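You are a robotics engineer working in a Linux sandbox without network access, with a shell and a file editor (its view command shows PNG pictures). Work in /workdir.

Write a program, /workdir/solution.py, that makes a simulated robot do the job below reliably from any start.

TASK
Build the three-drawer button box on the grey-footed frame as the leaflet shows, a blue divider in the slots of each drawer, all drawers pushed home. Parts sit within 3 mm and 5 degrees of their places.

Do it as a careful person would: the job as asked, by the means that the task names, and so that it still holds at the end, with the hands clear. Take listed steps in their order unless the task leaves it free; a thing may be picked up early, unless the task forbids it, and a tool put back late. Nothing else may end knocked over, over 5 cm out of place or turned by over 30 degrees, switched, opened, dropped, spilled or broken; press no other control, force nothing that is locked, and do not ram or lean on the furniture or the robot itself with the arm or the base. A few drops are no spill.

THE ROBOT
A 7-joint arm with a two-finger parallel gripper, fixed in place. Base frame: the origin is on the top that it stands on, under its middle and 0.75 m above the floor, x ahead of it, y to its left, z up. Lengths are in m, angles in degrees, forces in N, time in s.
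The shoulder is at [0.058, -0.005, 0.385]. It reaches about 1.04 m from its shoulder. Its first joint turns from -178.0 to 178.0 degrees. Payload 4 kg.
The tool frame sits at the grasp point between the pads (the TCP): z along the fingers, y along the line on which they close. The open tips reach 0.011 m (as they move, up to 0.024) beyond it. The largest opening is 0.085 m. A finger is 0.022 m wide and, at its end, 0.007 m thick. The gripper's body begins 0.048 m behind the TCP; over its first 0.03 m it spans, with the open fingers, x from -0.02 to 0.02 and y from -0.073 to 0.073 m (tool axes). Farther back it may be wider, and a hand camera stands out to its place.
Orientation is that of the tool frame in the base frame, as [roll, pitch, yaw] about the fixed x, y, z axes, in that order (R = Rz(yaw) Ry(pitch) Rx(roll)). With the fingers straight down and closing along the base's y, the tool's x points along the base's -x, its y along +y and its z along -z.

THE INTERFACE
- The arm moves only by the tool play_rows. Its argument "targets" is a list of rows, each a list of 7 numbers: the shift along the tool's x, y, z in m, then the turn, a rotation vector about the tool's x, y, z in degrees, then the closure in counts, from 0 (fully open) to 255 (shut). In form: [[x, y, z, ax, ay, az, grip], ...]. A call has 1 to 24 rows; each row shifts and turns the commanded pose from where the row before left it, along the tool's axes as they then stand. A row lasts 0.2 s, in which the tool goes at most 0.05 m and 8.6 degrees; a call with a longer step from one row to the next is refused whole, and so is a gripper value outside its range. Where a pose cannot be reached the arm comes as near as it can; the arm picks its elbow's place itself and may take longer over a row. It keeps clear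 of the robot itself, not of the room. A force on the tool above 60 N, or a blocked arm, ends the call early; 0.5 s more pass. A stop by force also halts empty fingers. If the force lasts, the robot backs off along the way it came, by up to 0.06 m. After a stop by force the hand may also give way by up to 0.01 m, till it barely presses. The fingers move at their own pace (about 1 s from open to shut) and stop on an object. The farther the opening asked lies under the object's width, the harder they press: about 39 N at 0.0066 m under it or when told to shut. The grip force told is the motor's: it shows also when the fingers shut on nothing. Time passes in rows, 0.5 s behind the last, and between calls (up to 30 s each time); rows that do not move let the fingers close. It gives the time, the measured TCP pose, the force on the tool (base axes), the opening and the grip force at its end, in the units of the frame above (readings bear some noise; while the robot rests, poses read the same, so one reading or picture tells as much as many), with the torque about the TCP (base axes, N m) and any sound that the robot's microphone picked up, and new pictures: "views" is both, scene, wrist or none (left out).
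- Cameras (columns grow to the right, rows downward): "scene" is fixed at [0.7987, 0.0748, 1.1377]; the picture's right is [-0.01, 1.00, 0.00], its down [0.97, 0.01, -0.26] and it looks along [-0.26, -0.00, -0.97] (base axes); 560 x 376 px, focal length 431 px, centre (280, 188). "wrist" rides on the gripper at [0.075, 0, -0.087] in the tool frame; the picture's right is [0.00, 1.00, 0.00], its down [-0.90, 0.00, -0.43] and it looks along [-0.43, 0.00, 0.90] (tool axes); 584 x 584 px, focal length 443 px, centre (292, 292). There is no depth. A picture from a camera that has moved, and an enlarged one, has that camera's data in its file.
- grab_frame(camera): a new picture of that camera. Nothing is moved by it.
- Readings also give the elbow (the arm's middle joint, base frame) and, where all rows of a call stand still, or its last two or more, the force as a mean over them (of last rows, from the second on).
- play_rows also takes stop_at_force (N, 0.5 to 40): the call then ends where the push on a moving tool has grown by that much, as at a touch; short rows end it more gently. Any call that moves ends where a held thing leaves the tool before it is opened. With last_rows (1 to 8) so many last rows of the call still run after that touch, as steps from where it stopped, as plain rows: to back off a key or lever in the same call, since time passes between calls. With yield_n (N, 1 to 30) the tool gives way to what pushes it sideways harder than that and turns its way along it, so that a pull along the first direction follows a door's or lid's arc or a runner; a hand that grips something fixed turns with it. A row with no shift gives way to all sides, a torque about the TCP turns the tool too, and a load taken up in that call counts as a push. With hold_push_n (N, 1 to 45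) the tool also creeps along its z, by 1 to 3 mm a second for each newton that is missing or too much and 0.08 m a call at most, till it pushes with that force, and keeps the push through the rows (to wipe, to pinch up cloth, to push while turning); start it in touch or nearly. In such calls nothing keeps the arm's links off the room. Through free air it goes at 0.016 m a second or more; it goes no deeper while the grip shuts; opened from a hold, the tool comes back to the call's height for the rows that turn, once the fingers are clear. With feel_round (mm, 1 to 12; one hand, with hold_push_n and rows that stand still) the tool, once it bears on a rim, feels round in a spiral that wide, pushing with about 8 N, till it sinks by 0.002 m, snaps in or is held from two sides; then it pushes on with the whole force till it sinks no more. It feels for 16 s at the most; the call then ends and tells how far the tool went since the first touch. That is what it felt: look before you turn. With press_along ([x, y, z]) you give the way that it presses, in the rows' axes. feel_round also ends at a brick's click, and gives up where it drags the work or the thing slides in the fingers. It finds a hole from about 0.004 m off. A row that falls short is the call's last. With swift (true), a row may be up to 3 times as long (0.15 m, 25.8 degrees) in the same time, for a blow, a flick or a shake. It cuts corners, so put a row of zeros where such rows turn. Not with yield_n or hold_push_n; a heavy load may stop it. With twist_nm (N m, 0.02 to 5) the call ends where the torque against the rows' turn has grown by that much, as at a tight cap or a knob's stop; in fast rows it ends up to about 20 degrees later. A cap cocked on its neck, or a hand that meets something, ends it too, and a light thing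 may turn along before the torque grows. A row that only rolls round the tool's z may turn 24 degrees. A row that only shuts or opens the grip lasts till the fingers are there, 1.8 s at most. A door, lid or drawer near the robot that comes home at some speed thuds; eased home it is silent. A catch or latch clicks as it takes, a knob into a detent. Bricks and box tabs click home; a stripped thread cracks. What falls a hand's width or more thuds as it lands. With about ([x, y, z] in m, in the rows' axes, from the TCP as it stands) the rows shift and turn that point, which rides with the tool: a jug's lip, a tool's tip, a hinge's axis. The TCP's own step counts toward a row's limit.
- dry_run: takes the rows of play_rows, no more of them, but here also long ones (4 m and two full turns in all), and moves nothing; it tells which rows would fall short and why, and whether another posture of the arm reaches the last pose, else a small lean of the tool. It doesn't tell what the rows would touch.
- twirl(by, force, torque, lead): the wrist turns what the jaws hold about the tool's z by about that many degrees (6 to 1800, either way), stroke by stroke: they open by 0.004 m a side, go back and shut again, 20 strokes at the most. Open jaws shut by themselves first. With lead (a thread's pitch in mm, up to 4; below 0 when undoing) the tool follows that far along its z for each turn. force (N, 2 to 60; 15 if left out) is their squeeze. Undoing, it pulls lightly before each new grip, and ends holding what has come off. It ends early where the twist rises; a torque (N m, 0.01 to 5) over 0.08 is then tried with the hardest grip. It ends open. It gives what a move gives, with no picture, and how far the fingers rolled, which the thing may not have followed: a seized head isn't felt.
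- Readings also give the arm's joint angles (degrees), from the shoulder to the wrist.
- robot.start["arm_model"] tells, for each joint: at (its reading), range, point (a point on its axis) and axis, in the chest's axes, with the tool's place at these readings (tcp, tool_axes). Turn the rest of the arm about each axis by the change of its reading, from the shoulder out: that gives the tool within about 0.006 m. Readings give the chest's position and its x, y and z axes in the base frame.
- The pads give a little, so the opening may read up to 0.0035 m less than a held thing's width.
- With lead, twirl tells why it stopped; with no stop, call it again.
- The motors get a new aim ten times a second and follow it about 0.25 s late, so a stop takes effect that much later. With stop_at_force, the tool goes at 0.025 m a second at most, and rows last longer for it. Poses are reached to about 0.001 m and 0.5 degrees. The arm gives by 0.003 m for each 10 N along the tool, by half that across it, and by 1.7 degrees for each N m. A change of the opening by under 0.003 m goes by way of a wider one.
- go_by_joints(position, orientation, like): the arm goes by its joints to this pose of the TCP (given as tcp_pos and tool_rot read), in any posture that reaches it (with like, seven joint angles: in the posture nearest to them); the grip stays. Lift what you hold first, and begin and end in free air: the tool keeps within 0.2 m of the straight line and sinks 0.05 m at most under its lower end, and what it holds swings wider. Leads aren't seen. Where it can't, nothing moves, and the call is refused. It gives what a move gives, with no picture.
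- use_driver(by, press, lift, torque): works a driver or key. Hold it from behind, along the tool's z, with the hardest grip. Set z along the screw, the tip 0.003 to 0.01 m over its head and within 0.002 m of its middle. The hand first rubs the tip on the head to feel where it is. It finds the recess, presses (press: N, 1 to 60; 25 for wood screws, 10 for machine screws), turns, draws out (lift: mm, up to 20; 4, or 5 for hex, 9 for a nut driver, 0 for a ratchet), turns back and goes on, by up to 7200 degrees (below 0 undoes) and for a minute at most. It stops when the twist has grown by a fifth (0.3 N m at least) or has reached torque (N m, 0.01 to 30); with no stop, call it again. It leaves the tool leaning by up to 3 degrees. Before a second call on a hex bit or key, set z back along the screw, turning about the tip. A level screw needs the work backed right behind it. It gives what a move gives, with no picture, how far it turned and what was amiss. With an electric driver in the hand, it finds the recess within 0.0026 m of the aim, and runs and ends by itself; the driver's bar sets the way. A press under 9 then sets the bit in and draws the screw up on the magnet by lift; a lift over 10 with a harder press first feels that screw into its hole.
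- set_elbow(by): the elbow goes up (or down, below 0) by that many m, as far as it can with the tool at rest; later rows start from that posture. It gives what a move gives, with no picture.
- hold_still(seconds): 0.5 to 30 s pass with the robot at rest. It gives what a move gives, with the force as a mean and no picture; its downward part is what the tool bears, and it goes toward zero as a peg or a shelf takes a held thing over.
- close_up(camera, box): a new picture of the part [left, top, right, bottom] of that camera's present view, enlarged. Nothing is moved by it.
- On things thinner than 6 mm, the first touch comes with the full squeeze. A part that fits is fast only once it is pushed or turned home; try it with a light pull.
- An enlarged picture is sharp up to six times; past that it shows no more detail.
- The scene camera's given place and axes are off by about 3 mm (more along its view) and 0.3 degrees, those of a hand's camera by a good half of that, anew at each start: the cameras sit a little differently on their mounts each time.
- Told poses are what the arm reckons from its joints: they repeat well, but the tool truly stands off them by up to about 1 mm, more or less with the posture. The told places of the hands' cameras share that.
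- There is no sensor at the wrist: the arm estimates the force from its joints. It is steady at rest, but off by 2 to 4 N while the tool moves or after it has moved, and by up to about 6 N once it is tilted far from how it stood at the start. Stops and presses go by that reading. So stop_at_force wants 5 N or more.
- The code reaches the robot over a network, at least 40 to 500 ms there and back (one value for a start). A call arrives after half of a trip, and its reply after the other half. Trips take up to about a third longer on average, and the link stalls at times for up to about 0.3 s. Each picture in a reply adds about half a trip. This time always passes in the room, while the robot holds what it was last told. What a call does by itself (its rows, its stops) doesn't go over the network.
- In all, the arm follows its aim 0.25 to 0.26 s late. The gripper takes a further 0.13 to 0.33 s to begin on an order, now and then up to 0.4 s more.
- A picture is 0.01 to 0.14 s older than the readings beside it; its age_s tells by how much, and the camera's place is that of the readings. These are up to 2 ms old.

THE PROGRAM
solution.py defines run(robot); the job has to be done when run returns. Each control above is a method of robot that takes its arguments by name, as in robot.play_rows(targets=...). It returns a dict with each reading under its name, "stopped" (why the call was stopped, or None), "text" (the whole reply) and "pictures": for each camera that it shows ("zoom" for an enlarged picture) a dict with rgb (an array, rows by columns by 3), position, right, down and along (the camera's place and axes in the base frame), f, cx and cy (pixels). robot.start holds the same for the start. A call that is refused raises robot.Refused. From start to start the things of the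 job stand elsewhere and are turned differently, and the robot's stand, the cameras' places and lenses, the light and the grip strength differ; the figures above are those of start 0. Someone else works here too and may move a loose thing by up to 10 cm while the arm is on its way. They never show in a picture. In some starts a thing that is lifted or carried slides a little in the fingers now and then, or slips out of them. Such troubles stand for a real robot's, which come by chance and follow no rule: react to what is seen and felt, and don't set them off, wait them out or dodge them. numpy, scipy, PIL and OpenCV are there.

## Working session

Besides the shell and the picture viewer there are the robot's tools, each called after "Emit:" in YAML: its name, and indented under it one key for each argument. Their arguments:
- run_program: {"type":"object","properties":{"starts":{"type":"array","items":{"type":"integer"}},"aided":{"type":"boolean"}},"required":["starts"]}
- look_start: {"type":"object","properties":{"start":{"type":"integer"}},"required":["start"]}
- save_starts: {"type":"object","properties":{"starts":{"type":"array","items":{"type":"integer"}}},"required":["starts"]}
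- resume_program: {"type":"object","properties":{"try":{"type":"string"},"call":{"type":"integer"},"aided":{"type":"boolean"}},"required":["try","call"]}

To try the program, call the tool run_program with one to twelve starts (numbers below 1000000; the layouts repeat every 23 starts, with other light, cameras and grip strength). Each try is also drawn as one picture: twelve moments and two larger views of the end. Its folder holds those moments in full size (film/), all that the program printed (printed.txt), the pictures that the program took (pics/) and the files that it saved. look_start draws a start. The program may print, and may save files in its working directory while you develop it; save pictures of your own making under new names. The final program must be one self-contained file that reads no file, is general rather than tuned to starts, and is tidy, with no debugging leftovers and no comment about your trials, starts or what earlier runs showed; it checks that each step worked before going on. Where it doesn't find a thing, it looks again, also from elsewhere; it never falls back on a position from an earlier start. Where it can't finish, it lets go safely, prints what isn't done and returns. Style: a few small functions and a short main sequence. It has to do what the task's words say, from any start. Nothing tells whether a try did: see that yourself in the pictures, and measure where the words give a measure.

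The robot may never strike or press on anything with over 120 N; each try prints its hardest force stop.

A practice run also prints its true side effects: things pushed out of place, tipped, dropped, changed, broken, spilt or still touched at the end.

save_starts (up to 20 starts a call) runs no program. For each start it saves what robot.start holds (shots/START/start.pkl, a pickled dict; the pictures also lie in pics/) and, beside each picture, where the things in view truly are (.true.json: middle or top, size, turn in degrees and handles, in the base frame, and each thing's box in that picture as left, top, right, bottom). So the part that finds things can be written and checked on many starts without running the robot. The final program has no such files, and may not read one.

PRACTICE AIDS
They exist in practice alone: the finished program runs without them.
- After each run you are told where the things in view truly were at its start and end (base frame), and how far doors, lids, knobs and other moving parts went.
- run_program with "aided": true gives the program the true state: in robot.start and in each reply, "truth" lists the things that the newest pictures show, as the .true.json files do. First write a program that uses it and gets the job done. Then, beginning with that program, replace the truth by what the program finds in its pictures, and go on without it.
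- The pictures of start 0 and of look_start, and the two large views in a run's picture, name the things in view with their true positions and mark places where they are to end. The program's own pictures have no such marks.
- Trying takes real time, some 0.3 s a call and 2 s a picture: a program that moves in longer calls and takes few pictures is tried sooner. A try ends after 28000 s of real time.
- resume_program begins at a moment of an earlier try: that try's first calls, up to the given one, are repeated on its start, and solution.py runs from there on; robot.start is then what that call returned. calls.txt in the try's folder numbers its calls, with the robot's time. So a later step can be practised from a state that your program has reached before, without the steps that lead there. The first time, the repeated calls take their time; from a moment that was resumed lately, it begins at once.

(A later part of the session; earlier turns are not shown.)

Emit:
run_program:
  starts: [0,1,3,5,11,13]

```text
start 0: the program ran to its end; ended at 452 s after 220 calls; force stops 0; side effects: none; picture: runs/018_start0/film.png
truly, at the start (base frame, m): grey-footed drawer frame middle [0.453, 0.131, 0.033], turned -33.0 degrees; white drawer frame middle [0.282, 0.015, 0.029], turned 152.0 degrees; white drawer frame middle [0.251, -0.193, 0.029], turned 133.0 degrees; white top tray middle [0.077, -0.293, 0.013], turned -152.0 degrees; frosted drawer middle [0.649, 0.378, 0.022], turned -132.0 degrees; blue divider middle [0.535, 0.25, 0.025], turned 45.0 degrees; frosted drawer middle [0.565, -0.033, 0.022], turned -59.0 degrees; blue divider middle [0.564, 0.278, 0.025], turned 45.0 degrees; frosted drawer middle [0.709, 0.15, 0.022], turned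 7.0 degrees; blue divider middle [0.592, 0.306, 0.025], turned 45.0 degrees
truly, at the end (base frame, m): grey-footed drawer frame middle [0.454, 0.132, 0.033], turned -33.0 degrees; white drawer frame middle [0.453, 0.131, 0.137], turned -33.0 degrees; white drawer frame middle [0.453, 0.131, 0.087], turned -33.0 degrees; white top tray middle [0.453, 0.13, 0.171], turned 147.0 degrees; frosted drawer middle [0.448, 0.122, 0.134], turned -33.0 degrees; blue divider middle [0.451, 0.131, 0.034], turned -33.0 degrees; blue divider middle [0.453, 0.13, 0.134], turned 147.0 degrees; frosted drawer middle [0.447, 0.123, 0.084], turned -33.0 degrees; blue divider middle [0.452, 0.131, 0.084], turned 147.0 degrees; leaflet middle [0.29, 0.372, 0.133], turned 57.0 degrees
efresh drawer share 0.88 n 209 d [-0.4 -0.3 -0. ] [-0.02, 0.0, 0.04] [452.5 129.4 111.2] yaw -32.63 tilt -0.03,-0.12
[ 406.2 c194]    ease 47 left [-0.5 -0.1 -0.2] [-0.3  0.   0.1] F [-1.5, 1.0, 1.4]
[ 407.0 c195]    v59 in_hand divider share 0.90 n 74 d [-0. -0. -0.] [0.01, -0.0, 0.03]  [204.5 550.5 213. ]
[ 407.0 c195]    insert error divider 1.4 [ 0.1  1.1 -0.7] [-0.   0.3  0. ]
[ 407.0 c195] let_go joints [  2.3  38.1 -22.7 110.7  23.4  36.1  17.4] ideal [ 18.7  35.8   0.  110.7   0.   33.8  38.6]
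[ 411.9 c198]    v60 sight divider share 0.99 n 115 d [-0.1 -0.3 -0.2] [-0.01, 0.03, -0.07] [452.9 130.1 113.3] yaw -32.68 tilt -0.39,-0.17
[ 411.9 c198]    v60 refresh drawer share 0.91 n 398 d [-0.1  0.3  0.2] [-0.01, -0.05, 0.01] [452.6 129.7 111.5] yaw -32.62 tilt 0.02,-0.13
[ 411.9 c198]    check error divider 0.5 [ 0.2  0.4 -0.1] [-0.  -0.1  0. ]
[ 411.9 c198] fetch tray [  77.2 -292. ] at [ 0.  58.5 32. ] lean 0 roll 0 joints [ -4.1  20.8 -30.5 116.7  14.   46.3  22.7]
[ 419.5 c201]    v61 sight tray share 0.92 n 309 d [ 1.4  0.7 -0.6] [-0.02, -0.03, 0.32] [  76.3 -293.3   -0.6] yaw -151.69 tilt 0.03,-0.03
[ 424.2 c203]    ease 35 left [ 0.   0.3 -0.2] [-0.1 -0.  -0.1] F [-0.6, 0.5, 1.3]
[ 426.6 c205]    v62 fetch tray share 0.98 n 122 d [ 0.  -0.1  0. ] [-0.2, -0.0, -0.07] [  75.7 -293.3   -0.3] yaw -151.83 tilt 0.13,0.00
[ 426.6 c205]    v62 fetch tray share 0.98 n 118 d [0.  0.1 0.5] [0.22, -0.06, -0.09] [  75.7 -293.3   -0.6] yaw -151.74 tilt 0.19,-0.22
[ 428.2 c206] insert tray pull 0 misses 0 w 2.7 joints [-89.3  47.4  -8.3 125.4  38.4   9.5  73.8]
[ 435.9 c209]    v63 in_hand tray share 0.93 n 117 d [-0.  -0.1 -0. ] [-0.23, 0.0, -0.08]  
[ 435.9 c209]    v63 sight frame share 0.77 n 145 d [-0.6  0.1  0.2] [0.05, 0.09, 0.08] [452.8 130.5 107.4] yaw -32.56 tilt -0.13,-0.02
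[ 439.2 c211]    v64 in_hand tray share 0.97 n 117 d [-0.  0. -0.] [-0.0, 0.0, 0.01]  
[ 444.9 c215]    ease 14 left [ 0.3  0.7 -0.6] [-0.2 -0.  -0. ] F [-1.9, 1.1, 1.7]
[ 445.8 c216]    v65 in_hand tray share 0.88 n 117 d [-0. -0. -0.] [0.02, 0.0, -0.06]  
[ 445.8 c216]    insert error tray 0.9 [-0.1  0.6 -0.2] [-0.2  0.   0. ]
[ 445.8 c216] let_go joints [  6.4  27.5  -7.8 118.4   6.   34.1 -51.1] ideal [ 13.   27.4   0.  118.2   0.   34.1 -45.8]
[ 450.6 c219]    v66 sight tray share 0.83 n 320 d [-0.  -0.   0.1] [0.3, -0.02, -0.04] [452.7 129.9 157.4] yaw 147.44 tilt 0.11,0.10
[ 450.6 c219]    check error tray 0.6 [-0.2  0.6 -0. ] [0. 0. 0.]
[ 452.3 c220] END real 531 done 9

start 1: the program ran to its end; ended at 452 s after 217 calls; force stops 0; side effects: none; picture: runs/018_start1/film.png
truly, at the start (base frame, m): grey-footed drawer frame middle [0.436, 0.053, 0.033], turned 73.0 degrees; white drawer frame middle [0.24, 0.14, 0.029], turned -22.0 degrees; white drawer frame middle [0.398, -0.147, 0.029], turned 79.0 degrees; white top tray middle [0.208, -0.122, 0.013], turned 109.0 degrees; frosted drawer middle [0.607, 0.013, 0.022], turned 175.0 degrees; blue divider middle [0.705, 0.048, 0.025], turned 0.0 degrees; frosted drawer middle [0.632, -0.165, 0.022], turned 81.0 degrees; blue divider middle [0.745, 0.048, 0.025], turned 0.0 degrees; frosted drawer middle [0.909, -0.061, 0.022], turned 72.0 degrees; blue divider middle [0.785, 0.048, 0.025], turned 0.0 degrees
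truly, at the end (base frame, m): grey-footed drawer frame middle [0.435, 0.053, 0.033], turned 73.0 degrees; white drawer frame middle [0.437, 0.053, 0.137], turned 73.0 degrees; white drawer frame middle [0.437, 0.053, 0.087], turned 73.0 degrees; white top tray middle [0.436, 0.053, 0.171], turned 73.0 degrees; frosted drawer middle [0.446, 0.049, 0.034], turned 73.0 degrees; blue divider middle [0.437, 0.052, 0.034], turned 73.0 degrees; frosted drawer middle [0.447, 0.051, 0.084], turned 73.0 degrees; blue divider middle [0.438, 0.054, 0.084], turned 73.0 degrees; frosted drawer middle [0.447, 0.05, 0.134], turned 73.0 degrees; blue divider middle [0.438, 0.053, 0.134], turned -107.0 degrees; leaflet middle [0.595, 0.314, 0.133], turned 6.0 degrees

[ 409.2 c193]    insert error divider 1.6 [-1.2  0.6  0.7] [ 0.3  0.5 -0.2]
[ 409.2 c193] let_go joints [ 16.4  32.3  12.8 117.8 -14.8  31.6 -10. ] ideal [  8.   32.4   0.  116.9   0.   30.9 -25.2]
[ 414.5 c196]    v61 sight divider share 0.97 n 126 d [-0.7 -0.7 -1.6] [0.03, -0.02, 0.01] [438.   54.8 113. ] yaw -107.30 tilt -0.60,0.27
[ 414.5 c196]    v61 refresh drawer share 0.72 n 280 d [0.7 0.  0.1] [-0.01, -0.03, -0.16] [437.7  53.7 111.1] yaw 72.77 tilt 0.17,0.06
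[ 414.5 c196]    check error divider 0.5 [-0.4 -0.1 -0.1] [0.  0.  0.1]
[ 414.5 c196] fetch tray [ 207.3 -122.2] at [ 3.6 58.5 34. ] lean -15 roll 0 joints [  6.3  18.   17.8 116.4  -8.1  47.5  -1. ]
[ 420.9 c199]    v62 sight tray share 0.83 n 276 d [-1.2  0.9  0.3] [0.16, 0.18, 0.11] [ 207.8 -120.8   -0.5] yaw -70.97 tilt -0.30,-0.04
[ 425.6 c201]    ease 35 left [-0.1  0.1  0.2] [-0.2 -0.  -0.2] F [-0.9, 1.9, -0.7]
[ 428.0 c203]    v63 fetch tray share 0.93 n 126 d [ 0. -0.  0.] [0.23, -0.0, -0.08] [ 208.9 -120.2   -1. ] yaw -71.21 tilt -0.30,0.34
[ 428.0 c203]    v63 fetch tray share 0.95 n 126 d [ 0.  -0.   0.1] [-0.0, -0.06, 0.05] [ 208.9 -120.1   -1.1] yaw -71.26 tilt -0.36,0.32
[ 429.5 c204] insert tray pull 0 misses 0 w 2.7 joints [-34.9  48.    5.  135.6 -52.2  15.2  20. ]
[ 434.9 c206]    v64 in_hand tray share 0.91 n 123 d [-0.   0.1 -0. ] [0.31, 0.0, -0.04]  
[ 434.9 c206]    v64 sight frame share 0.86 n 178 d [ 0.4  0.6 -0.7] [-0.0, 0.05, -0.01] [436.   54.4 106.6] yaw 72.91 tilt 0.10,0.06
[ 438.1 c208]    v65 in_hand tray share 0.85 n 123 d [-0. -0. -0.] [-0.02, -0.0, 0.02]  
[ 438.1 c208]    v65 refresh frame share 0.68 n 81 d [0.6 0.1 0.1] [-0.0, 0.04, 0.09] [436.   55.  106.7] yaw 73.00 tilt 0.06,0.06
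[ 444.0 c212]    STOP stopped in row 7: the force on the tool changed by as much a [0.8, 1.5, 2.8] [0.4913, 0.0335, 0.1909] [12.5, 33.9, 27.0, 111.5, -44.0, 45.7, -63.0]
[ 444.0 c212]    ease 14 left [-0.4 -0.  -1.4] [0.2 0.1 0.1] F [0.8, 1.5, 2.8]
[ 444.8 c213]    v66 in_hand tray share 0.97 n 107 d [-0.3  0.   0.8] [0.04, -0.31, 0.06] SLID 
[ 444.8 c213]    insert error tray 1.2 [-0.7  0.3 -0.1] [-0.2  0.4  0.1]
[ 444.8 c213] let_go joints [ 12.5  33.9  27.  111.5 -44.   45.7 -63. ] ideal [  -5.5   32.4    0.   110.4    0.    34.9 -101.3]
[ 449.9 c216]    v67 sight tray share 0.88 n 245 d [ 1.3 -0.1  0.8] [0.09, -0.52, -0.04] [436.   53.7 157.3] yaw -106.99 tilt 0.06,-0.16
[ 449.9 c216]    check error tray 1.0 [0.5 0.2 0.6] [-0.  -0.1  0.1]
[ 451.6 c217] END real 543 done 9

start 3: the program ran to its end; ended at 687 s after 301 calls; force stops 0; side effects: none; picture: runs/018_start3/film.png
truly, at the start (base frame, m): grey-footed drawer frame middle [0.428, 0.248, 0.033], turned 158.0 degrees; white drawer frame middle [0.298, 0.115, 0.029], turned 35.0 degrees; white drawer frame middle [0.484, 0.016, 0.029], turned 16.0 degrees; white top tray middle [0.29, -0.166, 0.013], turned 97.0 degrees; frosted drawer middle [0.565, 0.429, 0.022], turned 55.0 degrees; blue divider middle [0.677, 0.462, 0.025], turned 45.0 degrees; frosted drawer middle [0.702, 0.293, 0.022], turned -145.0 degrees; blue divider middle [0.705, 0.49, 0.025], turned 45.0 degrees; frosted drawer middle [0.629, 0.143, 0.022], turned 58.0 degrees; blue divider middle [0.733, 0.518, 0.025], turned 45.0 degrees; leaflet middle [0.404, 0.594, 0.133], turned 39.0 degrees
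truly, at the end (base frame, m): grey-footed drawer frame middle [0.427, 0.245, 0.033], turned 158.0 degrees; white drawer frame middle [0.428, 0.247, 0.137], turned 158.0 degrees; white drawer frame middle [0.428, 0.247, 0.087], turned 158.0 degrees; white top tray middle [0.29, -0.166, 0.013], turned 97.0 degrees; frosted drawer middle [0.432, 0.257, 0.084], turned 158.0 degrees; frosted drawer middle [0.622, 0.421, 0.031], turned 45.0 degrees; blue divider middle [0.596, 0.407, 0.009], turned 45.0 degrees; leaflet middle [0.404, 0.594, 0.133], turned 39.0 degrees
3] yaw 42.22 tilt 0.17,0.02
[ 607.6 c267] fetch divider [622.2 437.7] at [ 0.  0. 41.] lean 0 roll 0 joints [ 55.3  59.2  21.1  44.2  -3.   77.9 -88.7]
[ 619.5 c271]    v81 sight divider share 0.62 n 218 d [-5.4  2.7  6.9] [0.05, -0.05, 0.09] [616.4 436.   12.9] yaw 42.31 tilt 0.05,0.05
Step 8: the divider is not where it was
[ 622.3 c273] survey {'divider': 1}
[ 626.3 c276]    v83 identify divider share 0.60 n 217 [617.7 437.    5.9] yaw -137.71 tilt -0.02,0.02
[ 626.3 c276] fetch divider [617.7 437. ] at [ 0.  0. 41.] lean 0 roll 0 joints [ 24.7  51.  -30.   57.6  23.5  76.6  82. ]
[ 638.4 c280]    v84 sight divider share 0.68 n 218 d [-1.4 -0.5  2.3] [0.08, 0.1, -0.14] [618.3 438.3   8.3] yaw -137.85 tilt -0.10,0.08
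[ 644.0 c282]    ease 36 left [-0.4  0.3  0.3] [ 0.1 -0.  -0.4] F [4.1, -0.5, 2.7]
[ 646.6 c284]    v85 fetch divider share 0.99 n 129 d [-0.  0. -0.] [0.18, -0.0, -0.07] [618.6 438.6   9. ] yaw -138.13 tilt -0.28,0.08
[ 648.6 c285] insert divider pull 0 misses 6 w 2.7 joints [ 40.9  77.5  12.7  30.8 -12.9  72.4 -82.4]
[ 657.1 c288]    v86 in_hand divider share 1.00 n 129 d [ 1.1 -0.  -4.4] [-0.08, -0.72, -0.02] SLID [165.5 556.5 194. ]
[ 657.1 c288]    v86 sight frame share 0.91 n 194 d [ 0.1 -0.3 -0.1] [-0.11, -0.09, -0.05] [427.  247.3 107.2] yaw 158.32 tilt 0.29,-0.11
[ 657.1 c288]    v86 refresh drawer share 0.34 n 309 d [-0.8 -2.3  0. ] [0.03, -0.0, 0.15] [428.9 250.1 111.3] yaw 158.46 tilt 0.29,-0.09
[ 661.0 c290]    v87 in_hand divider share 1.00 n 130 d [-0.  0. -0.] [0.0, -0.0, -0.01]  [165.5 556.5 194. ]
[ 661.0 c290]    v87 refresh drawer share 0.39 n 270 d [ 0.5 -2.  -0. ] [0.01, 0.0, -0.14] [427.6 250.2 111.2] yaw 158.17 tilt 0.29,-0.10
[ 672.7 c295]    ease 47 left [0.4 0.5 0.6] [0.2 0.1 0.2] F [2.4, 0.5, 1.4]
[ 673.8 c296]    v88 in_hand divider share 0.96 n 104 d [ 5.2  0.  -1.2] [0.47, -2.9, 0.03] SLID [165.5 557.5 194. ]
[ 673.8 c296]    insert error divider 5.0 [-0.3  2.2 -0.1] [-2.9  0.3  0.1]
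Step 8: the divider did not go home
Not done: divider, tray
[ 673.8 c296] set_down [618.3 438.3   8.3] yaw -137.85 tilt -0.10,0.08
[ 683.6 c299]    STOP stopped in row 5: the force on the tool changed by as much a [0.7, 0.8, 1.9] [0.6144, 0.4421, 0.0809] [42.9, 76.9, 12.5, 30.0, -8.8, 74.0, -85.3]
[ 683.6 c299]    ease 47 left [  0.    0.4 -38.8] [0.1 0.  0.1] F [0.7, 0.8, 1.9]
[ 683.6 c299] let_go joints [ 42.9  76.9  12.5  30.   -8.8  74.  -85.3] ideal [ 40.4  78.3   0.   26.4   0.   75.7 -88.2]
[ 686.8 c301] END real 808 done 7

start 5: the program ran to its end; ended at 1350 s after 975 calls; force stops 0; side effects: none; picture: runs/018_start5/film.png
truly, at the start (base frame, m): grey-footed drawer frame middle [0.36, 0.121, 0.033], turned 37.0 degrees; white drawer frame middle [0.221, -0.052, 0.029], turned 43.0 degrees; white drawer frame middle [0.373, -0.113, 0.029], turned 137.0 degrees; white top tray middle [0.266, -0.25, 0.013], turned 126.0 degrees; frosted drawer middle [0.512, 0.248, 0.022], turned -98.0 degrees; blue divider middle [0.606, 0.32, 0.025], turned 45.0 degrees; frosted drawer middle [0.548, -0.028, 0.022], turned -33.0 degrees; blue divider middle [0.634, 0.349, 0.025], turned 45.0 degrees; frosted drawer middle [0.814, 0.335, 0.022], turned 135.0 degrees; blue divider middle [0.662, 0.377, 0.025], turned 45.0 degrees
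truly, at the end (base frame, m): grey-footed drawer frame middle [0.36, 0.123, 0.033], turned 37.0 degrees; white drawer frame middle [0.361, 0.122, 0.137], turned 37.0 degrees; white drawer frame middle [0.361, 0.122, 0.087], turned 37.0 degrees; white top tray middle [0.266, -0.25, 0.013], turned 126.0 degrees; frosted drawer middle [0.366, 0.113, 0.084], turned 37.0 degrees; frosted drawer middle [0.367, 0.113, 0.034], turned 37.0 degrees; blue divider middle [0.642, 0.357, 0.02], turned -133.0 degrees; frosted drawer middle [0.367, 0.114, 0.134], turned 37.0 degrees
.1 249.3   6. ] yaw 46.50 tilt -0.01,-0.01
[1308.8 c944] park (0, 25)
[1314.5 c946]    v648 find_leaflet leaflet share 0.97 n 94 d [9.2 6.9 3.3] [0.0, -0.43, 0.78] [362.7 329.2  -0.5] yaw 35.89 tilt -0.02,-28.64
[1314.5 c947]    v649 identify divider share 0.28 n 217 [653.  383.9   6.1] yaw 47.22 tilt 0.00,0.01
[1314.5 c948]    v650 identify divider share 0.31 n 214 [143.  249.5   6. ] yaw 46.48 tilt -0.00,-0.00
[1317.2 c949] park (-50, 35)
[1317.2 c950] REFUSED go_by_joints it found no way there; nothing moved
[1321.1 c952]    v652 find_leaflet leaflet share 0.97 n 94 d [9.2 6.9 3.3] [0.0, -0.43, 0.78] [362.7 329.3  -0.6] yaw 35.89 tilt -0.01,-28.64
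[1321.1 c953]    v653 identify divider share 0.26 n 217 [653.6 383.4   6. ] yaw 47.22 tilt 0.01,0.01
[1321.1 c954]    v654 identify divider share 0.31 n 212 [141.6 250.4   6. ] yaw 46.93 tilt -0.01,-0.01
[1323.8 c955] park (50, 35)
[1328.5 c957]    v656 find_leaflet leaflet share 0.97 n 94 d [9.2 6.9 3.3] [0.0, -0.43, 0.78] [362.7 329.3  -0.6] yaw 35.89 tilt -0.02,-28.64
[1328.5 c958]    v657 identify divider share 0.27 n 217 [653.4 383.6   6.1] yaw 47.22 tilt 0.01,0.01
[1328.5 c959]    v658 identify divider share 0.28 n 206 [139.3 251.8   6. ] yaw -132.44 tilt 0.01,-0.00
[1331.2 c961]    v660 identify divider share 0.42 n 218 [626.9 328.5   6.1] yaw -132.69 tilt -0.01,0.00
[1331.2 c962]    v661 identify divider share 0.24 n 70 [287.3 270.2   6. ] yaw -45.44 tilt -0.00,0.00
[1331.2 c962] park (0, 55)
[1336.2 c964]    v662 find_leaflet leaflet share 0.97 n 94 d [9.2 6.9 3.4] [0.0, -0.43, 0.78] [362.7 329.2  -0.5] yaw 35.89 tilt -0.02,-28.64
[1336.2 c965]    v663 identify divider share 0.28 n 217 [653.1 383.8   6.1] yaw 47.23 tilt 0.00,0.01
[1336.2 c966]    v664 identify divider share 0.32 n 206 [139.4 251.9   6. ] yaw 47.51 tilt -0.03,-0.00
[1338.9 c968]    v666 identify divider share 0.00 n 140 [593.3 203.4   6. ] yaw 135.00 tilt 0.00,0.00
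[1338.9 c968] park (0, 0)
[1345.0 c970]    v667 find_leaflet leaflet share 0.97 n 94 d [9.2 6.9 3.3] [0.0, -0.43, 0.78] [362.7 329.3  -0.6] yaw 35.89 tilt -0.02,-28.64
[1345.0 c971]    v668 identify divider share 0.29 n 217 [652.3 384.6   6.1] yaw -132.76 tilt -0.00,-0.02
[1345.0 c972]    v669 identify divider share 0.30 n 206 [139.3 251.9   6. ] yaw 47.56 tilt -0.02,-0.00
[1347.7 c974]    v671 identify divider share 0.49 n 57 [100.9 295.4   6. ] yaw 47.32 tilt -0.03,-0.00
Step 8: no way to take a divider to the box
Not done: divider, tray
[1349.9 c975] END real 1816 done 7

start 11: the program ran to its end; ended at 530 s after 258 calls; force stops 0; side effects: none; picture: runs/018_start11/film.png
truly, at the start (base frame, m): grey-footed drawer frame middle [0.616, 0.125, 0.033], turned 6.0 degrees; white drawer frame middle [0.824, 0.132, 0.029], turned 173.0 degrees; white drawer frame middle [0.693, 0.309, 0.029], turned -135.0 degrees; white top tray middle [0.951, 0.325, 0.013], turned -33.0 degrees; frosted drawer middle [0.436, 0.157, 0.022], turned 3.0 degrees; blue divider middle [0.295, 0.152, 0.025], turned 180.0 degrees; frosted drawer middle [0.485, 0.349, 0.022], turned -178.0 degrees; blue divider middle [0.255, 0.152, 0.025], turned 180.0 degrees; frosted drawer middle [0.257, 0.331, 0.022], turned 118.0 degrees; blue divider middle [0.215, 0.152, 0.025], turned 180.0 degrees; leaflet middle [0.515, -0.119, 0.133], turned -164.0 degrees
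truly, at the end (base frame, m): grey-footed drawer frame middle [0.616, 0.126, 0.033], turned 6.0 degrees; white drawer frame middle [0.617, 0.125, 0.137], turned 6.0 degrees; white drawer frame middle [0.617, 0.124, 0.087], turned 6.0 degrees; white top tray middle [0.617, 0.125, 0.171], turned 6.0 degrees; frosted drawer middle [0.619, 0.114, 0.084], turned 6.0 degrees; blue divider middle [0.618, 0.124, 0.084], turned 6.0 degrees; frosted drawer middle [0.617, 0.115, 0.134], turned 6.0 degrees; blue divider middle [0.616, 0.124, 0.034], turned 6.0 degrees; frosted drawer middle [0.617, 0.114, 0.034], turned 6.0 degrees; blue divider middle [0.617, 0.124, 0.134], turned -174.0 degrees; leaflet middle [0.515, -0.119, 0.133], turned -164.0 degrees
5 237. ]
[ 471.6 c228]    v69 refresh drawer share 0.99 n 249 d [-0.  -0.3 -0.1] [0.01, -0.02, 0.03] [616.9 124.  111.2] yaw 6.59 tilt 0.09,0.12
[ 482.2 c233]    ease 47 left [-0.   0.6 -2.2] [-0.4 -0.3  0. ] F [-2.4, -1.2, 4.2]
[ 483.0 c234]    v70 in_hand divider share 1.00 n 89 d [-0. -0.  0.] [-0.05, 0.0, -0.01]  [238.5 496.5 247. ]
[ 483.0 c234]    insert error divider 1.5 [-0.2  0.4  1.2] [ 0.3  0.4 -0.1]
[ 483.0 c234] let_go joints [32.3 53.6 23.  74.3 -4.3 57.8 81.2] ideal [21.1 52.8  0.  72.7  0.  58.8 75.3]
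[ 488.3 c237]    v71 sight divider share 0.98 n 168 d [-0.1 -0.8 -1. ] [-0.08, 0.08, -0.21] [616.6 123.5 114.4] yaw 6.33 tilt -0.38,0.36
[ 488.3 c237]    v71 refresh drawer share 0.80 n 207 d [-0.4 -0.5  0.1] [-0.04, 0.02, -0.03] [616.5 123.5 111.3] yaw 6.56 tilt 0.07,0.08
[ 488.3 c237]    check error divider 0.4 [ 0.1 -0.2 -0.1] [-0.   0.1 -0.1]
[ 488.3 c237] fetch tray [958.  328.9] at [58.  29.9 32.7] lean 45 roll 10 joints [24.1 62.1 21.4 33.9 -3.9 87.9 83.4]
[ 496.8 c240]    v72 sight tray share 0.97 n 301 d [ 2.9  7.  -0.5] [-0.1, 0.23, 0.07] [951.7 324.6  -0.5] yaw 147.03 tilt -0.23,-0.10
[ 501.5 c242]    ease 35 left [-0.1  1.   0.1] [-0.1  0.1 -0.1] F [-0.7, -0.8, -1.2]
[ 503.7 c244]    v73 fetch tray share 0.94 n 174 d [-0.   0.1 -0. ] [0.63, -0.0, 0.35] [954.2 323.4  10.9] yaw 147.12 tilt -9.54,-0.60
[ 503.7 c244]    v73 fetch tray share 0.96 n 150 d [-0.3 -0.   0.2] [-0.3, -0.04, -0.29] [954.4 323.2  11. ] yaw 147.11 tilt -9.95,-0.56
[ 505.3 c245] insert tray pull 0 misses 0 w 4.0 joints [ 12.1  85.3  -8.   34.5 -40.8  27.5  82.6]
[ 511.9 c247]    v74 in_hand tray share 0.97 n 140 d [ 0. -0.  0.] [-0.16, 0.0, -0.05]  
[ 511.9 c247]    v74 sight frame share 0.99 n 176 d [-0.   0.9 -0.6] [-0.0, 0.02, -0.3] [617.  125.  106.8] yaw 6.31 tilt 0.04,0.11
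[ 516.0 c249]    v75 in_hand tray share 0.98 n 140 d [ 0. -0.  0.] [0.05, 0.0, 0.0]  
[ 522.0 c253]    ease 14 left [-0.2  0.1 -1.1] [-0.2 -0.3  0.1] F [-0.2, -1.4, 2.4]
[ 522.8 c254]    v76 in_hand tray share 0.97 n 140 d [ 0. -0. -0.] [-0.08, 0.0, -0.05]  
[ 522.8 c254]    insert error tray 0.7 [-0.1 -0.2  0.2] [-0.3  0.   0.2]
[ 522.8 c254] let_go joints [-22.5  53.7 -14.8  85.5 -34.9  62.9 130.6] ideal [-13.4  52.4   0.   85.7   0.   60.6 109.7]
[ 527.7 c257]    v77 sight tray share 0.91 n 358 d [-0.1  0.2  0.4] [0.22, 0.12, -0.05] [617.1 125.  157.4] yaw -173.57 tilt -0.19,-0.15
[ 527.7 c257]    check error tray 0.7 [-0.2 -0.1  0.5] [-0.   0.   0.1]
[ 529.5 c258] END real 621 done 9

start 13: the program ran to its end; ended at 1353 s after 950 calls; force stops 0; side effects: none; picture: runs/018_start13/film.png
truly, at the start (base frame, m): grey-footed drawer frame middle [0.383, 0.143, 0.033], turned -51.0 degrees; white drawer frame middle [0.297, 0.001, 0.029], turned 38.0 degrees; white drawer frame middle [0.448, -0.086, 0.029], turned -148.0 degrees; white top tray middle [0.155, -0.174, 0.013], turned -146.0 degrees; frosted drawer middle [0.49, 0.309, 0.022], turned 145.0 degrees; blue divider middle [0.606, 0.32, 0.025], turned 45.0 degrees; frosted drawer middle [0.594, 0.098, 0.022], turned -163.0 degrees; blue divider middle [0.634, 0.349, 0.025], turned 45.0 degrees; frosted drawer middle [0.768, 0.216, 0.022], turned 59.0 degrees; blue divider middle [0.662, 0.377, 0.025], turned 45.0 degrees; leaflet middle [0.282, 0.361, 0.133], turned 43.0 degrees
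truly, at the end (base frame, m): grey-footed drawer frame middle [0.385, 0.144, 0.033], turned -51.0 degrees; white drawer frame middle [0.384, 0.143, 0.087], turned -51.0 degrees; white drawer frame middle [0.384, 0.143, 0.137], turned -51.0 degrees; white top tray middle [0.155, -0.174, 0.013], turned -146.0 degrees; frosted drawer middle [0.376, 0.136, 0.084], turned -50.0 degrees; frosted drawer middle [0.376, 0.136, 0.034], turned -51.0 degrees; blue divider middle [0.627, 0.33, 0.02], turned 35.0 degrees; frosted drawer middle [0.375, 0.137, 0.134], turned -51.0 degrees
9.63 tilt -0.03,0.00
[1313.5 c919] park (0, 25)
[1319.0 c921]    v601 find_leaflet leaflet share 1.00 n 223 d [-6.6 -0.8  0.8] [0.48, 0.9, -1.53] [349.3 289.4   1.1] yaw 43.23 tilt -0.03,-28.23
[1319.0 c922]    v602 identify divider share 0.33 n 217 [617.6 306.7   6. ] yaw 42.62 tilt 0.04,0.01
[1319.0 c923]    v603 identify divider share 0.40 n 217 [ 22.5 233.8   6. ] yaw 89.89 tilt -0.03,0.01
[1321.5 c924] park (-50, 35)
[1321.5 c925] REFUSED go_by_joints it found no way there; nothing moved
[1325.4 c927]    v605 find_leaflet leaflet share 1.00 n 223 d [-6.6 -0.8  0.8] [0.48, 0.91, -1.52] [349.3 289.4   1.1] yaw 43.23 tilt -0.03,-28.23
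[1325.4 c928]    v606 identify divider share 0.39 n 217 [620.2 302.3   6. ] yaw 44.11 tilt -0.01,-0.01
[1325.4 c929]    v607 identify divider share 0.26 n 217 [ 20.8 234.5   6. ] yaw 90.60 tilt -0.01,0.00
[1327.9 c930] park (50, 35)
[1332.3 c932]    v609 find_leaflet leaflet share 0.99 n 177 d [-6.4 -0.3  0.4] [0.42, 0.95, -1.51] [349.2 289.7   0.5] yaw 43.22 tilt -0.07,-28.28
[1332.3 c933]    v610 identify divider share 0.33 n 217 [617.8 306.5   5.9] yaw 42.46 tilt 0.02,0.00
[1332.3 c934]    v611 identify divider share 0.13 n 217 [ 19.8 235.5   6. ] yaw 90.24 tilt -0.00,0.01
[1334.9 c936]    v613 identify divider share 0.49 n 217 [599.9 311.4   5.9] yaw 44.97 tilt -0.02,0.02
[1334.9 c937]    v614 identify divider share 0.09 n 116 [355.  257.8   6. ] yaw -123.30 tilt -0.00,-0.00
[1334.9 c937] park (0, 55)
[1339.9 c939]    v615 find_leaflet leaflet share 1.00 n 222 d [-6.6 -0.8  0.8] [0.48, 0.91, -1.53] [349.3 289.4   1.1] yaw 43.22 tilt -0.03,-28.23
[1339.9 c940]    v616 identify divider share 0.39 n 217 [621.  301.6   6. ] yaw -135.90 tilt 0.02,0.00
[1339.9 c941]    v617 identify divider share 0.35 n 217 [ 20.6 234.5   5.9] yaw 90.39 tilt -0.01,0.00
[1342.5 c943]    v619 identify divider share 0.00 n 105 [582.3 191.1   6. ] yaw 136.10 tilt 0.00,0.00
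[1342.5 c943] park (0, 0)
[1348.6 c945]    v620 find_leaflet leaflet share 1.00 n 223 d [-6.6 -0.8  0.8] [0.48, 0.9, -1.53] [349.3 289.4   1.1] yaw 43.23 tilt -0.03,-28.23
[1348.6 c946]    v621 identify divider share 0.41 n 217 [620.8 302.    5.9] yaw -135.96 tilt 0.01,0.01
[1348.6 c947]    v622 identify divider share 0.43 n 217 [ 22.7 234.7   6. ] yaw 88.97 tilt -0.01,0.01
[1351.2 c949]    v624 identify divider share 0.57 n 77 [ 98.9 228.1   6. ] yaw -127.78 tilt -0.00,-0.00
Step 8: no way to take a divider to the box
Not done: divider, tray
[1353.2 c950] END real 1865 done 7
```

```bash
cd /workdir && for s in 5 13; do echo == $s; grep -v -E "refresh|identify|find_leaflet|park|REFUSED" runs/018_start$s/printed.txt | awk '/check error drawer/{n++} n>=3' | head -50 | cut -c1-190; done; for s in 0 1 3 5 11 13; do echo $s; grep -E "^Step|TOO" runs/018_start$s/printed.txt | uniq -c; done
```

```text
== 5
[ 507.1 c274]    check error drawer 0.5 [ 0.2 -0.2  0.2] [-0.  -0.1 -0.1]
[ 507.1 c274] survey {'divider': 1}
Step 8: no way to take a divider to the box
[ 553.1 c314] survey {'divider': 1}
[ 595.2 c350] survey {'divider': 1}
Step 8: no way to take a divider to the box
[ 640.4 c388] survey {'divider': 1}
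[ 682.4 c423] survey {'divider': 1}
Step 8: no way to take a divider to the box
[ 728.0 c461] survey {'divider': 1}
[ 771.1 c497] survey {'divider': 1}
Step 8: no way to take a divider to the box
[ 818.4 c535] survey {'divider': 1}
[ 861.4 c571] survey {'divider': 1}
Step 8: no way to take a divider to the box
[ 907.3 c609] survey {'divider': 1}
[ 950.4 c645] survey {'divider': 1}
Step 8: no way to take a divider to the box
[ 996.7 c683] survey {'divider': 1}
[1039.8 c719] survey {'divider': 1}
Step 8: no way to take a divider to the box
[1086.1 c756] survey {'divider': 1}
[1129.8 c792] survey {'divider': 1}
Step 8: no way to take a divider to the box
[1175.5 c829] survey {'divider': 1}
[1217.2 c865] survey {'divider': 1}
Step 8: no way to take a divider to the box
[1262.2 c903] survey {'divider': 1}
[1303.2 c938] survey {'divider': 1}
Step 8: no way to take a divider to the box
Not done: divider, tray
[1349.9 c975] END real 1816 done 7
== 13
[ 574.9 c281]    check error drawer 1.1 [-0.9 -0.1 -0.1] [-0.1 -0.1  0. ]
[ 574.9 c281] fetch divider [199.5 -16.4] at [ 0.  22.1 48.7] lean -45 roll 0 joints [ 45.5  30.2  -9.3 124.6  50.3  46.2  33.2]
[ 581.8 c284]    v104 sight divider share 0.48 n 87 d [ 9.2 21.8  2.8] [-0.01, -0.0, 18.52] [177.  -23.6   8.8] yaw 149.28 tilt 0.00,-0.01
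Step 8: the divider is not where it was
[ 583.8 c286] survey {'divider': 1}
[ 623.9 c321] survey {'divider': 1}
Step 8: no way to take a divider to the box
[ 667.6 c359] survey {'divider': 1}
[ 708.4 c395] survey {'divider': 1}
Step 8: no way to take a divider to the box
[ 752.7 c433] survey {'divider': 1}
[ 795.3 c469] survey {'divider': 1}
Step 8: no way to take a divider to the box
[ 839.8 c507] survey {'divider': 1}
[ 881.4 c543] survey {'divider': 1}
Step 8: no way to take a divider to the box
[ 925.8 c581] survey {'divider': 1}
[ 967.5 c617] survey {'divider': 1}
Step 8: no way to take a divider to the box
[1012.0 c655] survey {'divider': 1}
[1053.3 c691] survey {'divider': 1}
Step 8: no way to take a divider to the box
[1097.6 c729] survey {'divider': 1}
[1139.8 c765] survey {'divider': 1}
Step 8: no way to take a divider to the box
[1182.5 c803] survey {'divider': 1}
[1223.0 c839] survey {'divider': 1}
Step 8: no way to take a divider to the box
[1265.8 c877] survey {'divider': 1}
[1307.6 c913] survey {'divider': 1}
Step 8: no way to take a divider to the box
Not done: divider, tray
[1353.2 c950] END real 1865 done 7
0
      1 [  46.9 c21]    v12 in_hand drawer TOO FAR
      1 Step 1: the drawer has moved in the fingers
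1
3
      3 Step 8: the divider did not go home
      1 Step 8: the divider is not where it was
      3 Step 8: the divider did not go home
      2 Step 8: the divider is not where it was
      1 Step 8: the divider did not go home
5
      1 Step 4: stopped in row 17: the held thing left the tool; the commanded pose is now the measured one
      1 Step 5: stopped in row 9: the held thing left the tool; the commanded pose is now the measured one
     10 Step 8: no way to take a divider to the box
11
      3 Step 2: the divider did not go home
      1 Step 3: the frame did not go home
13
      1 [ 111.1 c34]    v15 in_hand drawer TOO FAR
      1 Step 1: the drawer has moved in the fingers
      1 Step 1: stopped in row 7: the held thing left the tool; the commanded pose is now the measured one
      1 Step 3: the frame is not where it was
      1 Step 5: stopped in row 7: the held thing left the tool; the commanded pose is now the measured one
      1 Step 5: the divider is not where it was
      1 Step 5: the divider did not go home
      1 Step 8: the divider is not where it was
      9 Step 8: no way to take a divider to the box
```

```bash
cd /workdir && grep -v -E "refresh|find_leaflet|park|REFUSED" runs/018_start3/printed.txt | awk '/check error frame/{n++} n>=2' | head -120 | cut -c1-190
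```

```text
[ 324.2 c139]    check error frame 0.8 [ 0.4 -0.5 -0.5] [-0. -0. -0.]
[ 324.2 c139] fetch drawer [621.  147.4] at [-37.  -56.5  44. ] lean 0 roll 0 joints [ 24.5  30.7 -16.6  98.5  10.5  52.7  23. ]
[ 331.9 c142]    v46 sight drawer share 0.82 n 372 d [0.3 0.7 1.2] [0.02, 0.05, 0.16] [620.6 148.   -0.8] yaw 57.62 tilt -0.08,-0.15
[ 337.4 c144]    ease 35 left [ 0.6 -0.6 -0.1] [-0.1  0.  -0.2] F [1.6, 1.6, -0.2]
[ 340.1 c146]    v47 fetch drawer share 0.88 n 131 d [-0. -0.  0.] [-0.1, -0.0, -0.04] [620.2 148.6  -0.5] yaw 57.34 tilt -0.08,-0.10
[ 340.1 c146]    v47 fetch drawer share 0.90 n 153 d [-0.1  0.1  0.5] [0.45, 0.06, 0.08] [620.1 148.7  -0.5] yaw 57.26 tilt -0.03,0.35
[ 342.1 c147] insert drawer pull 30 misses 0 w 2.7 joints [  3.   61.4 -10.6  72.7  13.   47.   40.2]
[ 349.0 c149]    v48 in_hand drawer share 0.90 n 136 d [-0.  -0.1  0. ] [-0.09, -0.0, 0.01]  
[ 349.0 c149]    v48 sight frame share 0.94 n 118 d [-0.5  0.1  0.2] [0.01, 0.1, -0.0] [427.2 247.4 107.6] yaw 158.33 tilt 0.20,0.12
[ 353.4 c151]    v49 in_hand drawer share 0.92 n 136 d [ 0. -0.  0.] [-0.03, 0.0, -0.01]  
[ 369.1 c156]    ease 65 left [-0.7 -0.2 -0.7] [-0.2  0.2  0.1] F [2.1, 1.5, 2.9]
[ 370.2 c157]    v50 in_hand drawer share 0.92 n 136 d [ 0.  0. -0.] [0.07, 0.0, 0.17]  
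[ 370.2 c157]    insert error drawer 1.2 [-0.8  0.6 -0.2] [ 0.3  0.2 -0. ]
[ 370.2 c157] let_go joints [ 13.5  49.5 -35.2  90.8  34.5  51.   96.9] ideal [ 34.5  44.1   0.   90.7   0.   45.1 124. ]
[ 376.2 c160]    v51 sight drawer share 0.88 n 313 d [ 0.   0.1 -0.1] [-0.17, 0.16, 0.07] [428.1 247.4 111.3] yaw 158.37 tilt -0.18,0.22
[ 376.2 c160]    check error drawer 0.6 [-0.5  0.  -0.1] [-0.   0.1 -0.1]
[ 376.2 c160] fetch divider [734.4 517.7] at [ 0.  0. 53.] lean 0 roll 28 joints [  9.1  37.6 -40.1 101.5  30.   52.   96.2]
[ 384.8 c163]    v52 sight divider share 0.97 n 157 d [-0.5  1.9 -1.7] [-0.1, 0.2, 0.47] [732.7 518.6   4.3] yaw 45.10 tilt -0.20,-0.10
[ 390.0 c165]    ease 37 left [-0.6 -0.2  0.6] [ 0.1 -0.1  0.2] F [0.7, 0.1, 0.3]
[ 392.8 c167]    v53 fetch divider share 0.69 n 162 d [ 0.  2. -0.] [-0.49, 0.0, -0.05] [743.6 530.2  10.2] yaw 45.26 tilt 26.89,-0.11
[ 394.8 c168] insert divider pull 0 misses 0 w 5.3 joints [ 29.   81.  -28.4  35.5  31.4  41.1  88.5]
[ 402.0 c170]    v54 in_hand divider share 0.65 n 138 d [-0.8  1.   1.6] [-0.17, 0.82, -0.36] SLID [156.5 504.5 182. ]
[ 402.0 c170]    v54 sight frame share 0.92 n 214 d [ 0.2 -0.2  0.3] [-0.17, -0.08, -0.08] [427.  247.1 107.6] yaw 158.34 tilt 0.23,-0.06
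[ 405.9 c172]    v55 in_hand divider share 0.66 n 137 d [ 0. -0. -0.] [-0.04, 0.0, -0.01]  [157.5 504.5 182. ]
[ 414.7 c176]    STOP stopped in row 15: the force on the tool changed by as much  [1.3, 0.8, 1.7] [0.4249, 0.2493, 0.1973] [22.1, 35.2, -17.5, 102.4, 13.4, 45.8, 21.8]
[ 414.7 c176]    ease 47 left [  0.7   0.3 -30. ] [-0.2  0.2  0. ] F [1.3, 0.8, 1.7]
[ 415.8 c177]    v56 in_hand divider share 0.70 n 132 d [ 5.9 -0.1 -1.9] [-0.08, -2.39, 0.1] SLID [158.5 504.5 182. ]
[ 415.8 c177]    insert error divider 33.5 [-0.7  2.3 30.8] [-2.6  0.1 -0. ]
Step 8: the divider did not go home
[ 417.9 c178] insert divider pull 0 misses 1 w 2.7 joints [ 21.2  31.8 -18.7 100.3  11.9  51.1  22.9]
[ 421.9 c180]    v57 in_hand divider share 0.67 n 137 d [-5.8  0.1  2.1] [0.01, 2.38, -0.04] SLID [156.5 504.5 182. ]
[ 421.9 c180]    v57 sight frame share 0.99 n 212 d [ 0.2 -0.4 -0.4] [-0.15, -0.06, 0.0] [427.  247.5 107.2] yaw 158.35 tilt 0.29,-0.20
[ 425.9 c182]    v58 in_hand divider share 0.68 n 137 d [-0. -0. -0.] [-0.02, -0.0, 0.01]  [156.5 504.5 182. ]
[ 434.6 c186]    STOP stopped in row 15: the force on the tool changed by as much  [-0.7, 0.5, 0.5] [0.425, 0.249, 0.1974] [22.0, 35.2, -17.3, 102.5, 12.7, 45.7, 22.6]
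[ 434.6 c186]    ease 47 left [  0.4  -0.1 -30.2] [-0.3  0.1 -0.1] F [-0.7, 0.5, 0.5]
[ 435.7 c187]    v59 in_hand divider share 0.65 n 136 d [0.1 0.  0.8] [0.04, -0.72, -0.01] SLID [157.5 504.5 181. ]
[ 435.7 c187]    insert error divider 29.2 [-0.9 -1.3 28.6] [-0.6  0.4 -0. ]
Step 8: the divider did not go home
[ 437.9 c188] insert divider pull 0 misses 2 w 2.7 joints [ 21.   31.7 -18.5 100.5  11.3  51.   23.8]
[ 441.7 c190]    v60 in_hand divider share 0.62 n 137 d [-0.  0.  0.] [0.01, -0.0, -0.0]  [156.5 504.5 181. ]
[ 441.7 c190]    v60 sight frame share 0.95 n 212 d [-0.1  0.3  0.2] [0.14, -0.07, 0.0] [427.  247.3 107.4] yaw 158.35 tilt 0.37,-0.07
[ 445.6 c192]    v61 in_hand divider share 0.61 n 137 d [-0. -0. -0.] [0.01, -0.0, -0.03]  [156.5 504.5 181. ]
[ 454.4 c196]    STOP stopped in row 15: the force on the tool changed by as much  [-0.2, 0.7, 0.9] [0.4264, 0.2497, 0.1974] [22.2, 34.9, -16.8, 102.8, 12.4, 44.9, 22.9]
[ 454.4 c196]    ease 47 left [ -1.6  -0.2 -29.4] [0.  0.3 0.1] F [-0.2, 0.7, 0.9]
[ 455.5 c197]    v62 in_hand divider share 0.67 n 132 d [ 5.8 -0.1 -2.2] [-0.06, -2.46, 0.07] SLID [158.5 505.5 181. ]
[ 455.5 c197]    insert error divider 33.4 [-0.8  2.4 30.7] [-2.6 -0.1  0. ]
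Step 8: the divider did not go home
[ 457.6 c198] set_down [732.7 518.6   4.3] yaw 45.10 tilt -0.20,-0.10
[ 462.5 c199]    TEXT ['out of reach, approached as far as the arm can: row 18 (row 18: joint 4 at its end (1 is at the shoulder); short by 0.041 m and 0.0 degrees)']
[ 464.5 c200]    TEXT ['out of reach, approached as far as the arm can: row 4 (row 4: joint 4 at its end (1 is at the shoulder); short by 0.005 m and 0.0 degrees)']
[ 466.4 c201]    TEXT ['out of reach, approached as far as the arm can: row 4 (row 4: joint 4 at its end (1 is at the shoulder); short by 0.005 m and 0.0 degrees)']
[ 468.4 c202]    TEXT ['out of reach, approached as far as the arm can: row 4 (row 4: joint 4 at its end (1 is at the shoulder); short by 0.005 m and 0.0 degrees)']
[ 468.4 c202]    ease 239 left [ 100.1   74.9 -164.3] [ 1.7  0.3 -0. ] F [0.4, -0.4, 0.6]
[ 468.4 c202] let_go joints [ 36.   77.2 -10.3   4.1   7.9  98.4  97.6] ideal [36.6 72.9  0.  13.8  0.  92.9 98. ]
[ 469.9 c203]    TEXT ['heard: thud']
[ 469.9 c203] fetch divider [732.7 518.6] at [ 0.  0. 53.] lean 0 roll 28 joints [ 36.   77.2 -10.3   4.    7.9  98.5  97.6]
[ 476.0 c206]    v63 sight divider share 0.62 n 165 d [ -4.5 -13.7  -4. ] [-0.05, -0.01, -0.22] [739.3 505.7   0.3] yaw 44.87 tilt -0.19,-0.15
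Step 8: the divider is not where it was
[ 478.8 c208] survey {'divider': 1}
[ 484.2 c212]    v66 identify divider share 0.98 n 217 [631.1 442.6   5.1] yaw -135.86 tilt -0.52,0.07
[ 484.2 c212] fetch divider [631.1 442.6] at [-0.  -3.6 43. ] lean 15 roll 0 joints [ 31.5  68.7 -13.   24.8   7.8  59.8  99.5]
[ 496.1 c216]    v67 sight divider share 0.99 n 199 d [ 0.1 -3.1 -7.1] [-0.02, 0.03, 0.57] [628.9 444.8  -1.1] yaw -135.30 tilt -0.03,-0.02
[ 501.6 c218]    ease 35 left [-0.3  0.5  0.9] [0.3 0.1 0.5] F [-1.0, 0.1, 0.6]
[ 504.1 c220]    v68 fetch divider share 0.99 n 117 d [-0. -0.  0.] [0.48, 0.0, -0.0] [628.8 444.9  -0.7] yaw -134.78 tilt -0.08,-0.03
[ 506.1 c221] insert divider pull 0 misses 3 w 2.7 joints [ 48.8  81.8  23.8  24.9  -9.   74.6 -87.6]
[ 514.6 c224]    v69 in_hand divider share 1.00 n 157 d [0. 0. 0.] [0.11, 0.0, 0.01]  [174.5 572.5   nan]
[ 514.6 c224]    v69 sight frame share 0.95 n 106 d [ 0.4 -0.  -0.1] [0.02, -0.03, -0.0] [426.6 247.4 107.3] yaw 158.35 tilt 0.40,-0.05
[ 518.5 c226]    v70 in_hand divider share 1.00 n 157 d [0. 0. 0.] [0.01, 0.0, -0.01]  [174.5 572.5 183. ]
[ 530.4 c231]    ease 46 left [ 0.1 -0.2 -0.9] [-0.1  0.  -0.3] F [-0.2, -1.9, 3.3]
[ 531.4 c232]    v71 in_hand divider share 0.64 n 106 d [ -7.3   0.  -23.8] [0.19, 30.51, -0.04] SLID [175.5 572.5 297. ]
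[ 531.4 c232]    insert error divider 56.0 [ 0.1  7.3 28.4] [30.5  0.1  0.1]
Step 8: the divider did not go home
[ 534.0 c233] insert divider pull 0 misses 4 w 2.7 joints [  8.8  28.5 -24.1 115.6   4.4  26.3  35.1]
[ 543.6 c236]    v72 in_hand divider share 0.63 n 123 d [0.  0.1 0. ] [-0.55, 0.0, -0.0]  [174.5 573.5 291. ]
[ 543.6 c236]    v72 sight frame share 0.93 n 235 d [-0.7 -0.5  0.1] [-0.06, 0.28, 0.08] [427.5 247.6 107.4] yaw 158.42 tilt 0.11,-0.11
[ 547.7 c238]    v73 in_hand divider share 0.82 n 167 d [-1.2  0.1  3.3] [-0.96, -3.21, 0.09] SLID [175.5 573.5 274. ]
[ 554.2 c242]    STOP stopped in row 4: the force on the tool changed by as much a [0.6, -0.8, 0.4] [0.43, 0.2503, 0.1794] [38.4, 31.0, 16.5, 120.3, -53.0, 25.0, -89.8]
[ 554.2 c242]    ease 47 left [ -1.2  -1.8 -45.7] [-0.1  5.3 -0.3] F [0.6, -0.8, 0.4]
[ 555.2 c243]    v74 in_hand divider share 0.84 n 172 d [-1.8  0.1  8.4] [-0.1, -7.64, 0.14] SLID [175.5 571.5 231. ]
[ 555.2 c243]    insert error divider 50.6 [ -0.1 -11.2  37.7] [-12.6  -0.1  -0.1]
Step 8: the divider did not go home
[ 557.4 c244] insert divider pull 0 misses 5 w 2.7 joints [ 43.1  26.7  22.6 118.3 -45.2  31.2 -97.9]
[ 566.9 c247]    v75 in_hand divider share 0.93 n 135 d [1.9 0.1 9.5] [0.4, -12.57, 0.12] SLID [175.5 571.5 184. ]
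[ 566.9 c247]    v75 sight frame share 0.94 n 179 d [ 0.2  0.8 -0.1] [0.1, -0.09, -0.06] [426.9 246.9 107.3] yaw 158.36 tilt 0.20,-0.01
[ 571.1 c249]    v76 in_hand divider share 0.99 n 127 d [0. 0. 0.] [0.24, 0.0, 0.09]  [175.5 571.5 184. ]
[ 579.9 c253]    STOP stopped in row 15: the force on the tool changed by as much  [1.5, 1.4, 0.7] [0.4282, 0.2471, 0.1806] [19.5, 33.2, -14.6, 111.7, 5.3, 29.3, 32.4]
[ 579.9 c253]    ease 46 left [ -0.6  -1.3 -29.7] [ 0.1 -0.9  0.1] F [1.5, 1.4, 0.7]
[ 581.0 c254]    v77 in_hand divider share 0.72 n 130 d [ 1.8  0.1 -0.3] [0.23, -0.69, 0.21] SLID [175.5 570.5 184. ]
[ 581.0 c254]    insert error divider 29.6 [ 0.   2.3 29.4] [ 0.2  0.1 -0. ]
Step 8: the divider did not go home
[ 583.1 c255] set_down [628.9 444.8  -1.1] yaw -135.30 tilt -0.03,-0.02
[ 593.4 c258]    STOP stopped in row 10: the force on the tool changed by as much  [2.1, -0.4, 2.6] [0.6258, 0.4459, 0.0571] [45.2, 81.0, 17.3, 25.6, -8.6, 73.8, -85.6]
[ 593.4 c258]    ease 45 left [  1.    1.  -22.1] [ 0.1 -0.3 -0.3] F [2.1, -0.4, 2.6]
[ 593.4 c258] let_go joints [ 45.2  81.   17.3  25.6  -8.6  73.8 -85.6] ideal [ 42.2  82.6   0.   21.5   0.   75.7 -87.8]
[ 595.4 c259] fetch divider [628.9 444.8] at [-0.  -3.6 43. ] lean 15 roll 0 joints [ 44.8  81.3  17.   24.9  -8.8  74.4 -85.4]
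[ 600.8 c262]    v78 sight divider share 0.35 n 138 d [  8.1   5.7 -15. ] [-0.01, 0.02, -3.17] [627.2 435.  -16.1] yaw -138.47 tilt -0.05,-0.03
Step 8: the divider is not where it was
[ 603.6 c264] survey {'divider': 1}
[ 607.6 c267]    v80 identify divider share 0.63 n 199 [622.2 437.7   6.3] yaw 42.22 tilt 0.17,0.02
[ 607.6 c267] fetch divider [622.2 437.7] at [ 0.  0. 41.] lean 0 roll 0 joints [ 55.3  59.2  21.1  44.2  -3.   77.9 -88.7]
[ 619.5 c271]    v81 sight divider share 0.62 n 218 d [-5.4  2.7  6.9] [0.05, -0.05, 0.09] [616.4 436.   12.9] yaw 42.31 tilt 0.05,0.05
Step 8: the divider is not where it was
[ 622.3 c273] survey {'divider': 1}
[ 626.3 c276]    v83 identify divider share 0.60 n 217 [617.7 437.    5.9] yaw -137.71 tilt -0.02,0.02
[ 626.3 c276] fetch divider [617.7 437. ] at [ 0.  0. 41.] lean 0 roll 0 joints [ 24.7  51.  -30.   57.6  23.5  76.6  82. ]
[ 638.4 c280]    v84 sight divider share 0.68 n 218 d [-1.4 -0.5  2.3] [0.08, 0.1, -0.14] [618.3 438.3   8.3] yaw -137.85 tilt -0.10,0.08
[ 644.0 c282]    ease 36 left [-0.4  0.3  0.3] [ 0.1 -0.  -0.4] F [4.1, -0.5, 2.7]
[ 646.6 c284]    v85 fetch divider share 0.99 n 129 d [-0.  0. -0.] [0.18, -0.0, -0.07] [618.6 438.6   9. ] yaw -138.13 tilt -0.28,0.08
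[ 648.6 c285] insert divider pull 0 misses 6 w 2.7 joints [ 40.9  77.5  12.7  30.8 -12.9  72.4 -82.4]
[ 657.1 c288]    v86 in_hand divider share 1.00 n 129 d [ 1.1 -0.  -4.4] [-0.08, -0.72, -0.02] SLID [165.5 556.5 194. ]
[ 657.1 c288]    v86 sight frame share 0.91 n 194 d [ 0.1 -0.3 -0.1] [-0.11, -0.09, -0.05] [427.  247.3 107.2] yaw 158.32 tilt 0.29,-0.11
[ 661.0 c290]    v87 in_hand divider share 1.00 n 130 d [-0.  0. -0.] [0.0, -0.0, -0.01]  [165.5 556.5 194. ]
[ 672.7 c295]    ease 47 left [0.4 0.5 0.6] [0.2 0.1 0.2] F [2.4, 0.5, 1.4]
[ 673.8 c296]    v88 in_hand divider share 0.96 n 104 d [ 5.2  0.  -1.2] [0.47, -2.9, 0.03] SLID [165.5 557.5 194. ]
[ 673.8 c296]    insert error divider 5.0 [-0.3  2.2 -0.1] [-2.9  0.3  0.1]
Step 8: the divider did not go home
Not done: divider, tray
[ 673.8 c296] set_down [618.3 438.3   8.3] yaw -137.85 tilt -0.10,0.08
[ 683.6 c299]    STOP stopped in row 5: the force on the tool changed by as much a [0.7, 0.8, 1.9] [0.6144, 0.4421, 0.0809] [42.9, 76.9, 12.5, 30.0, -8.8, 74.0, -85.3]
[ 683.6 c299]    ease 47 left [  0.    0.4 -38.8] [0.1 0.  0.1] F [0.7, 0.8, 1.9]
```

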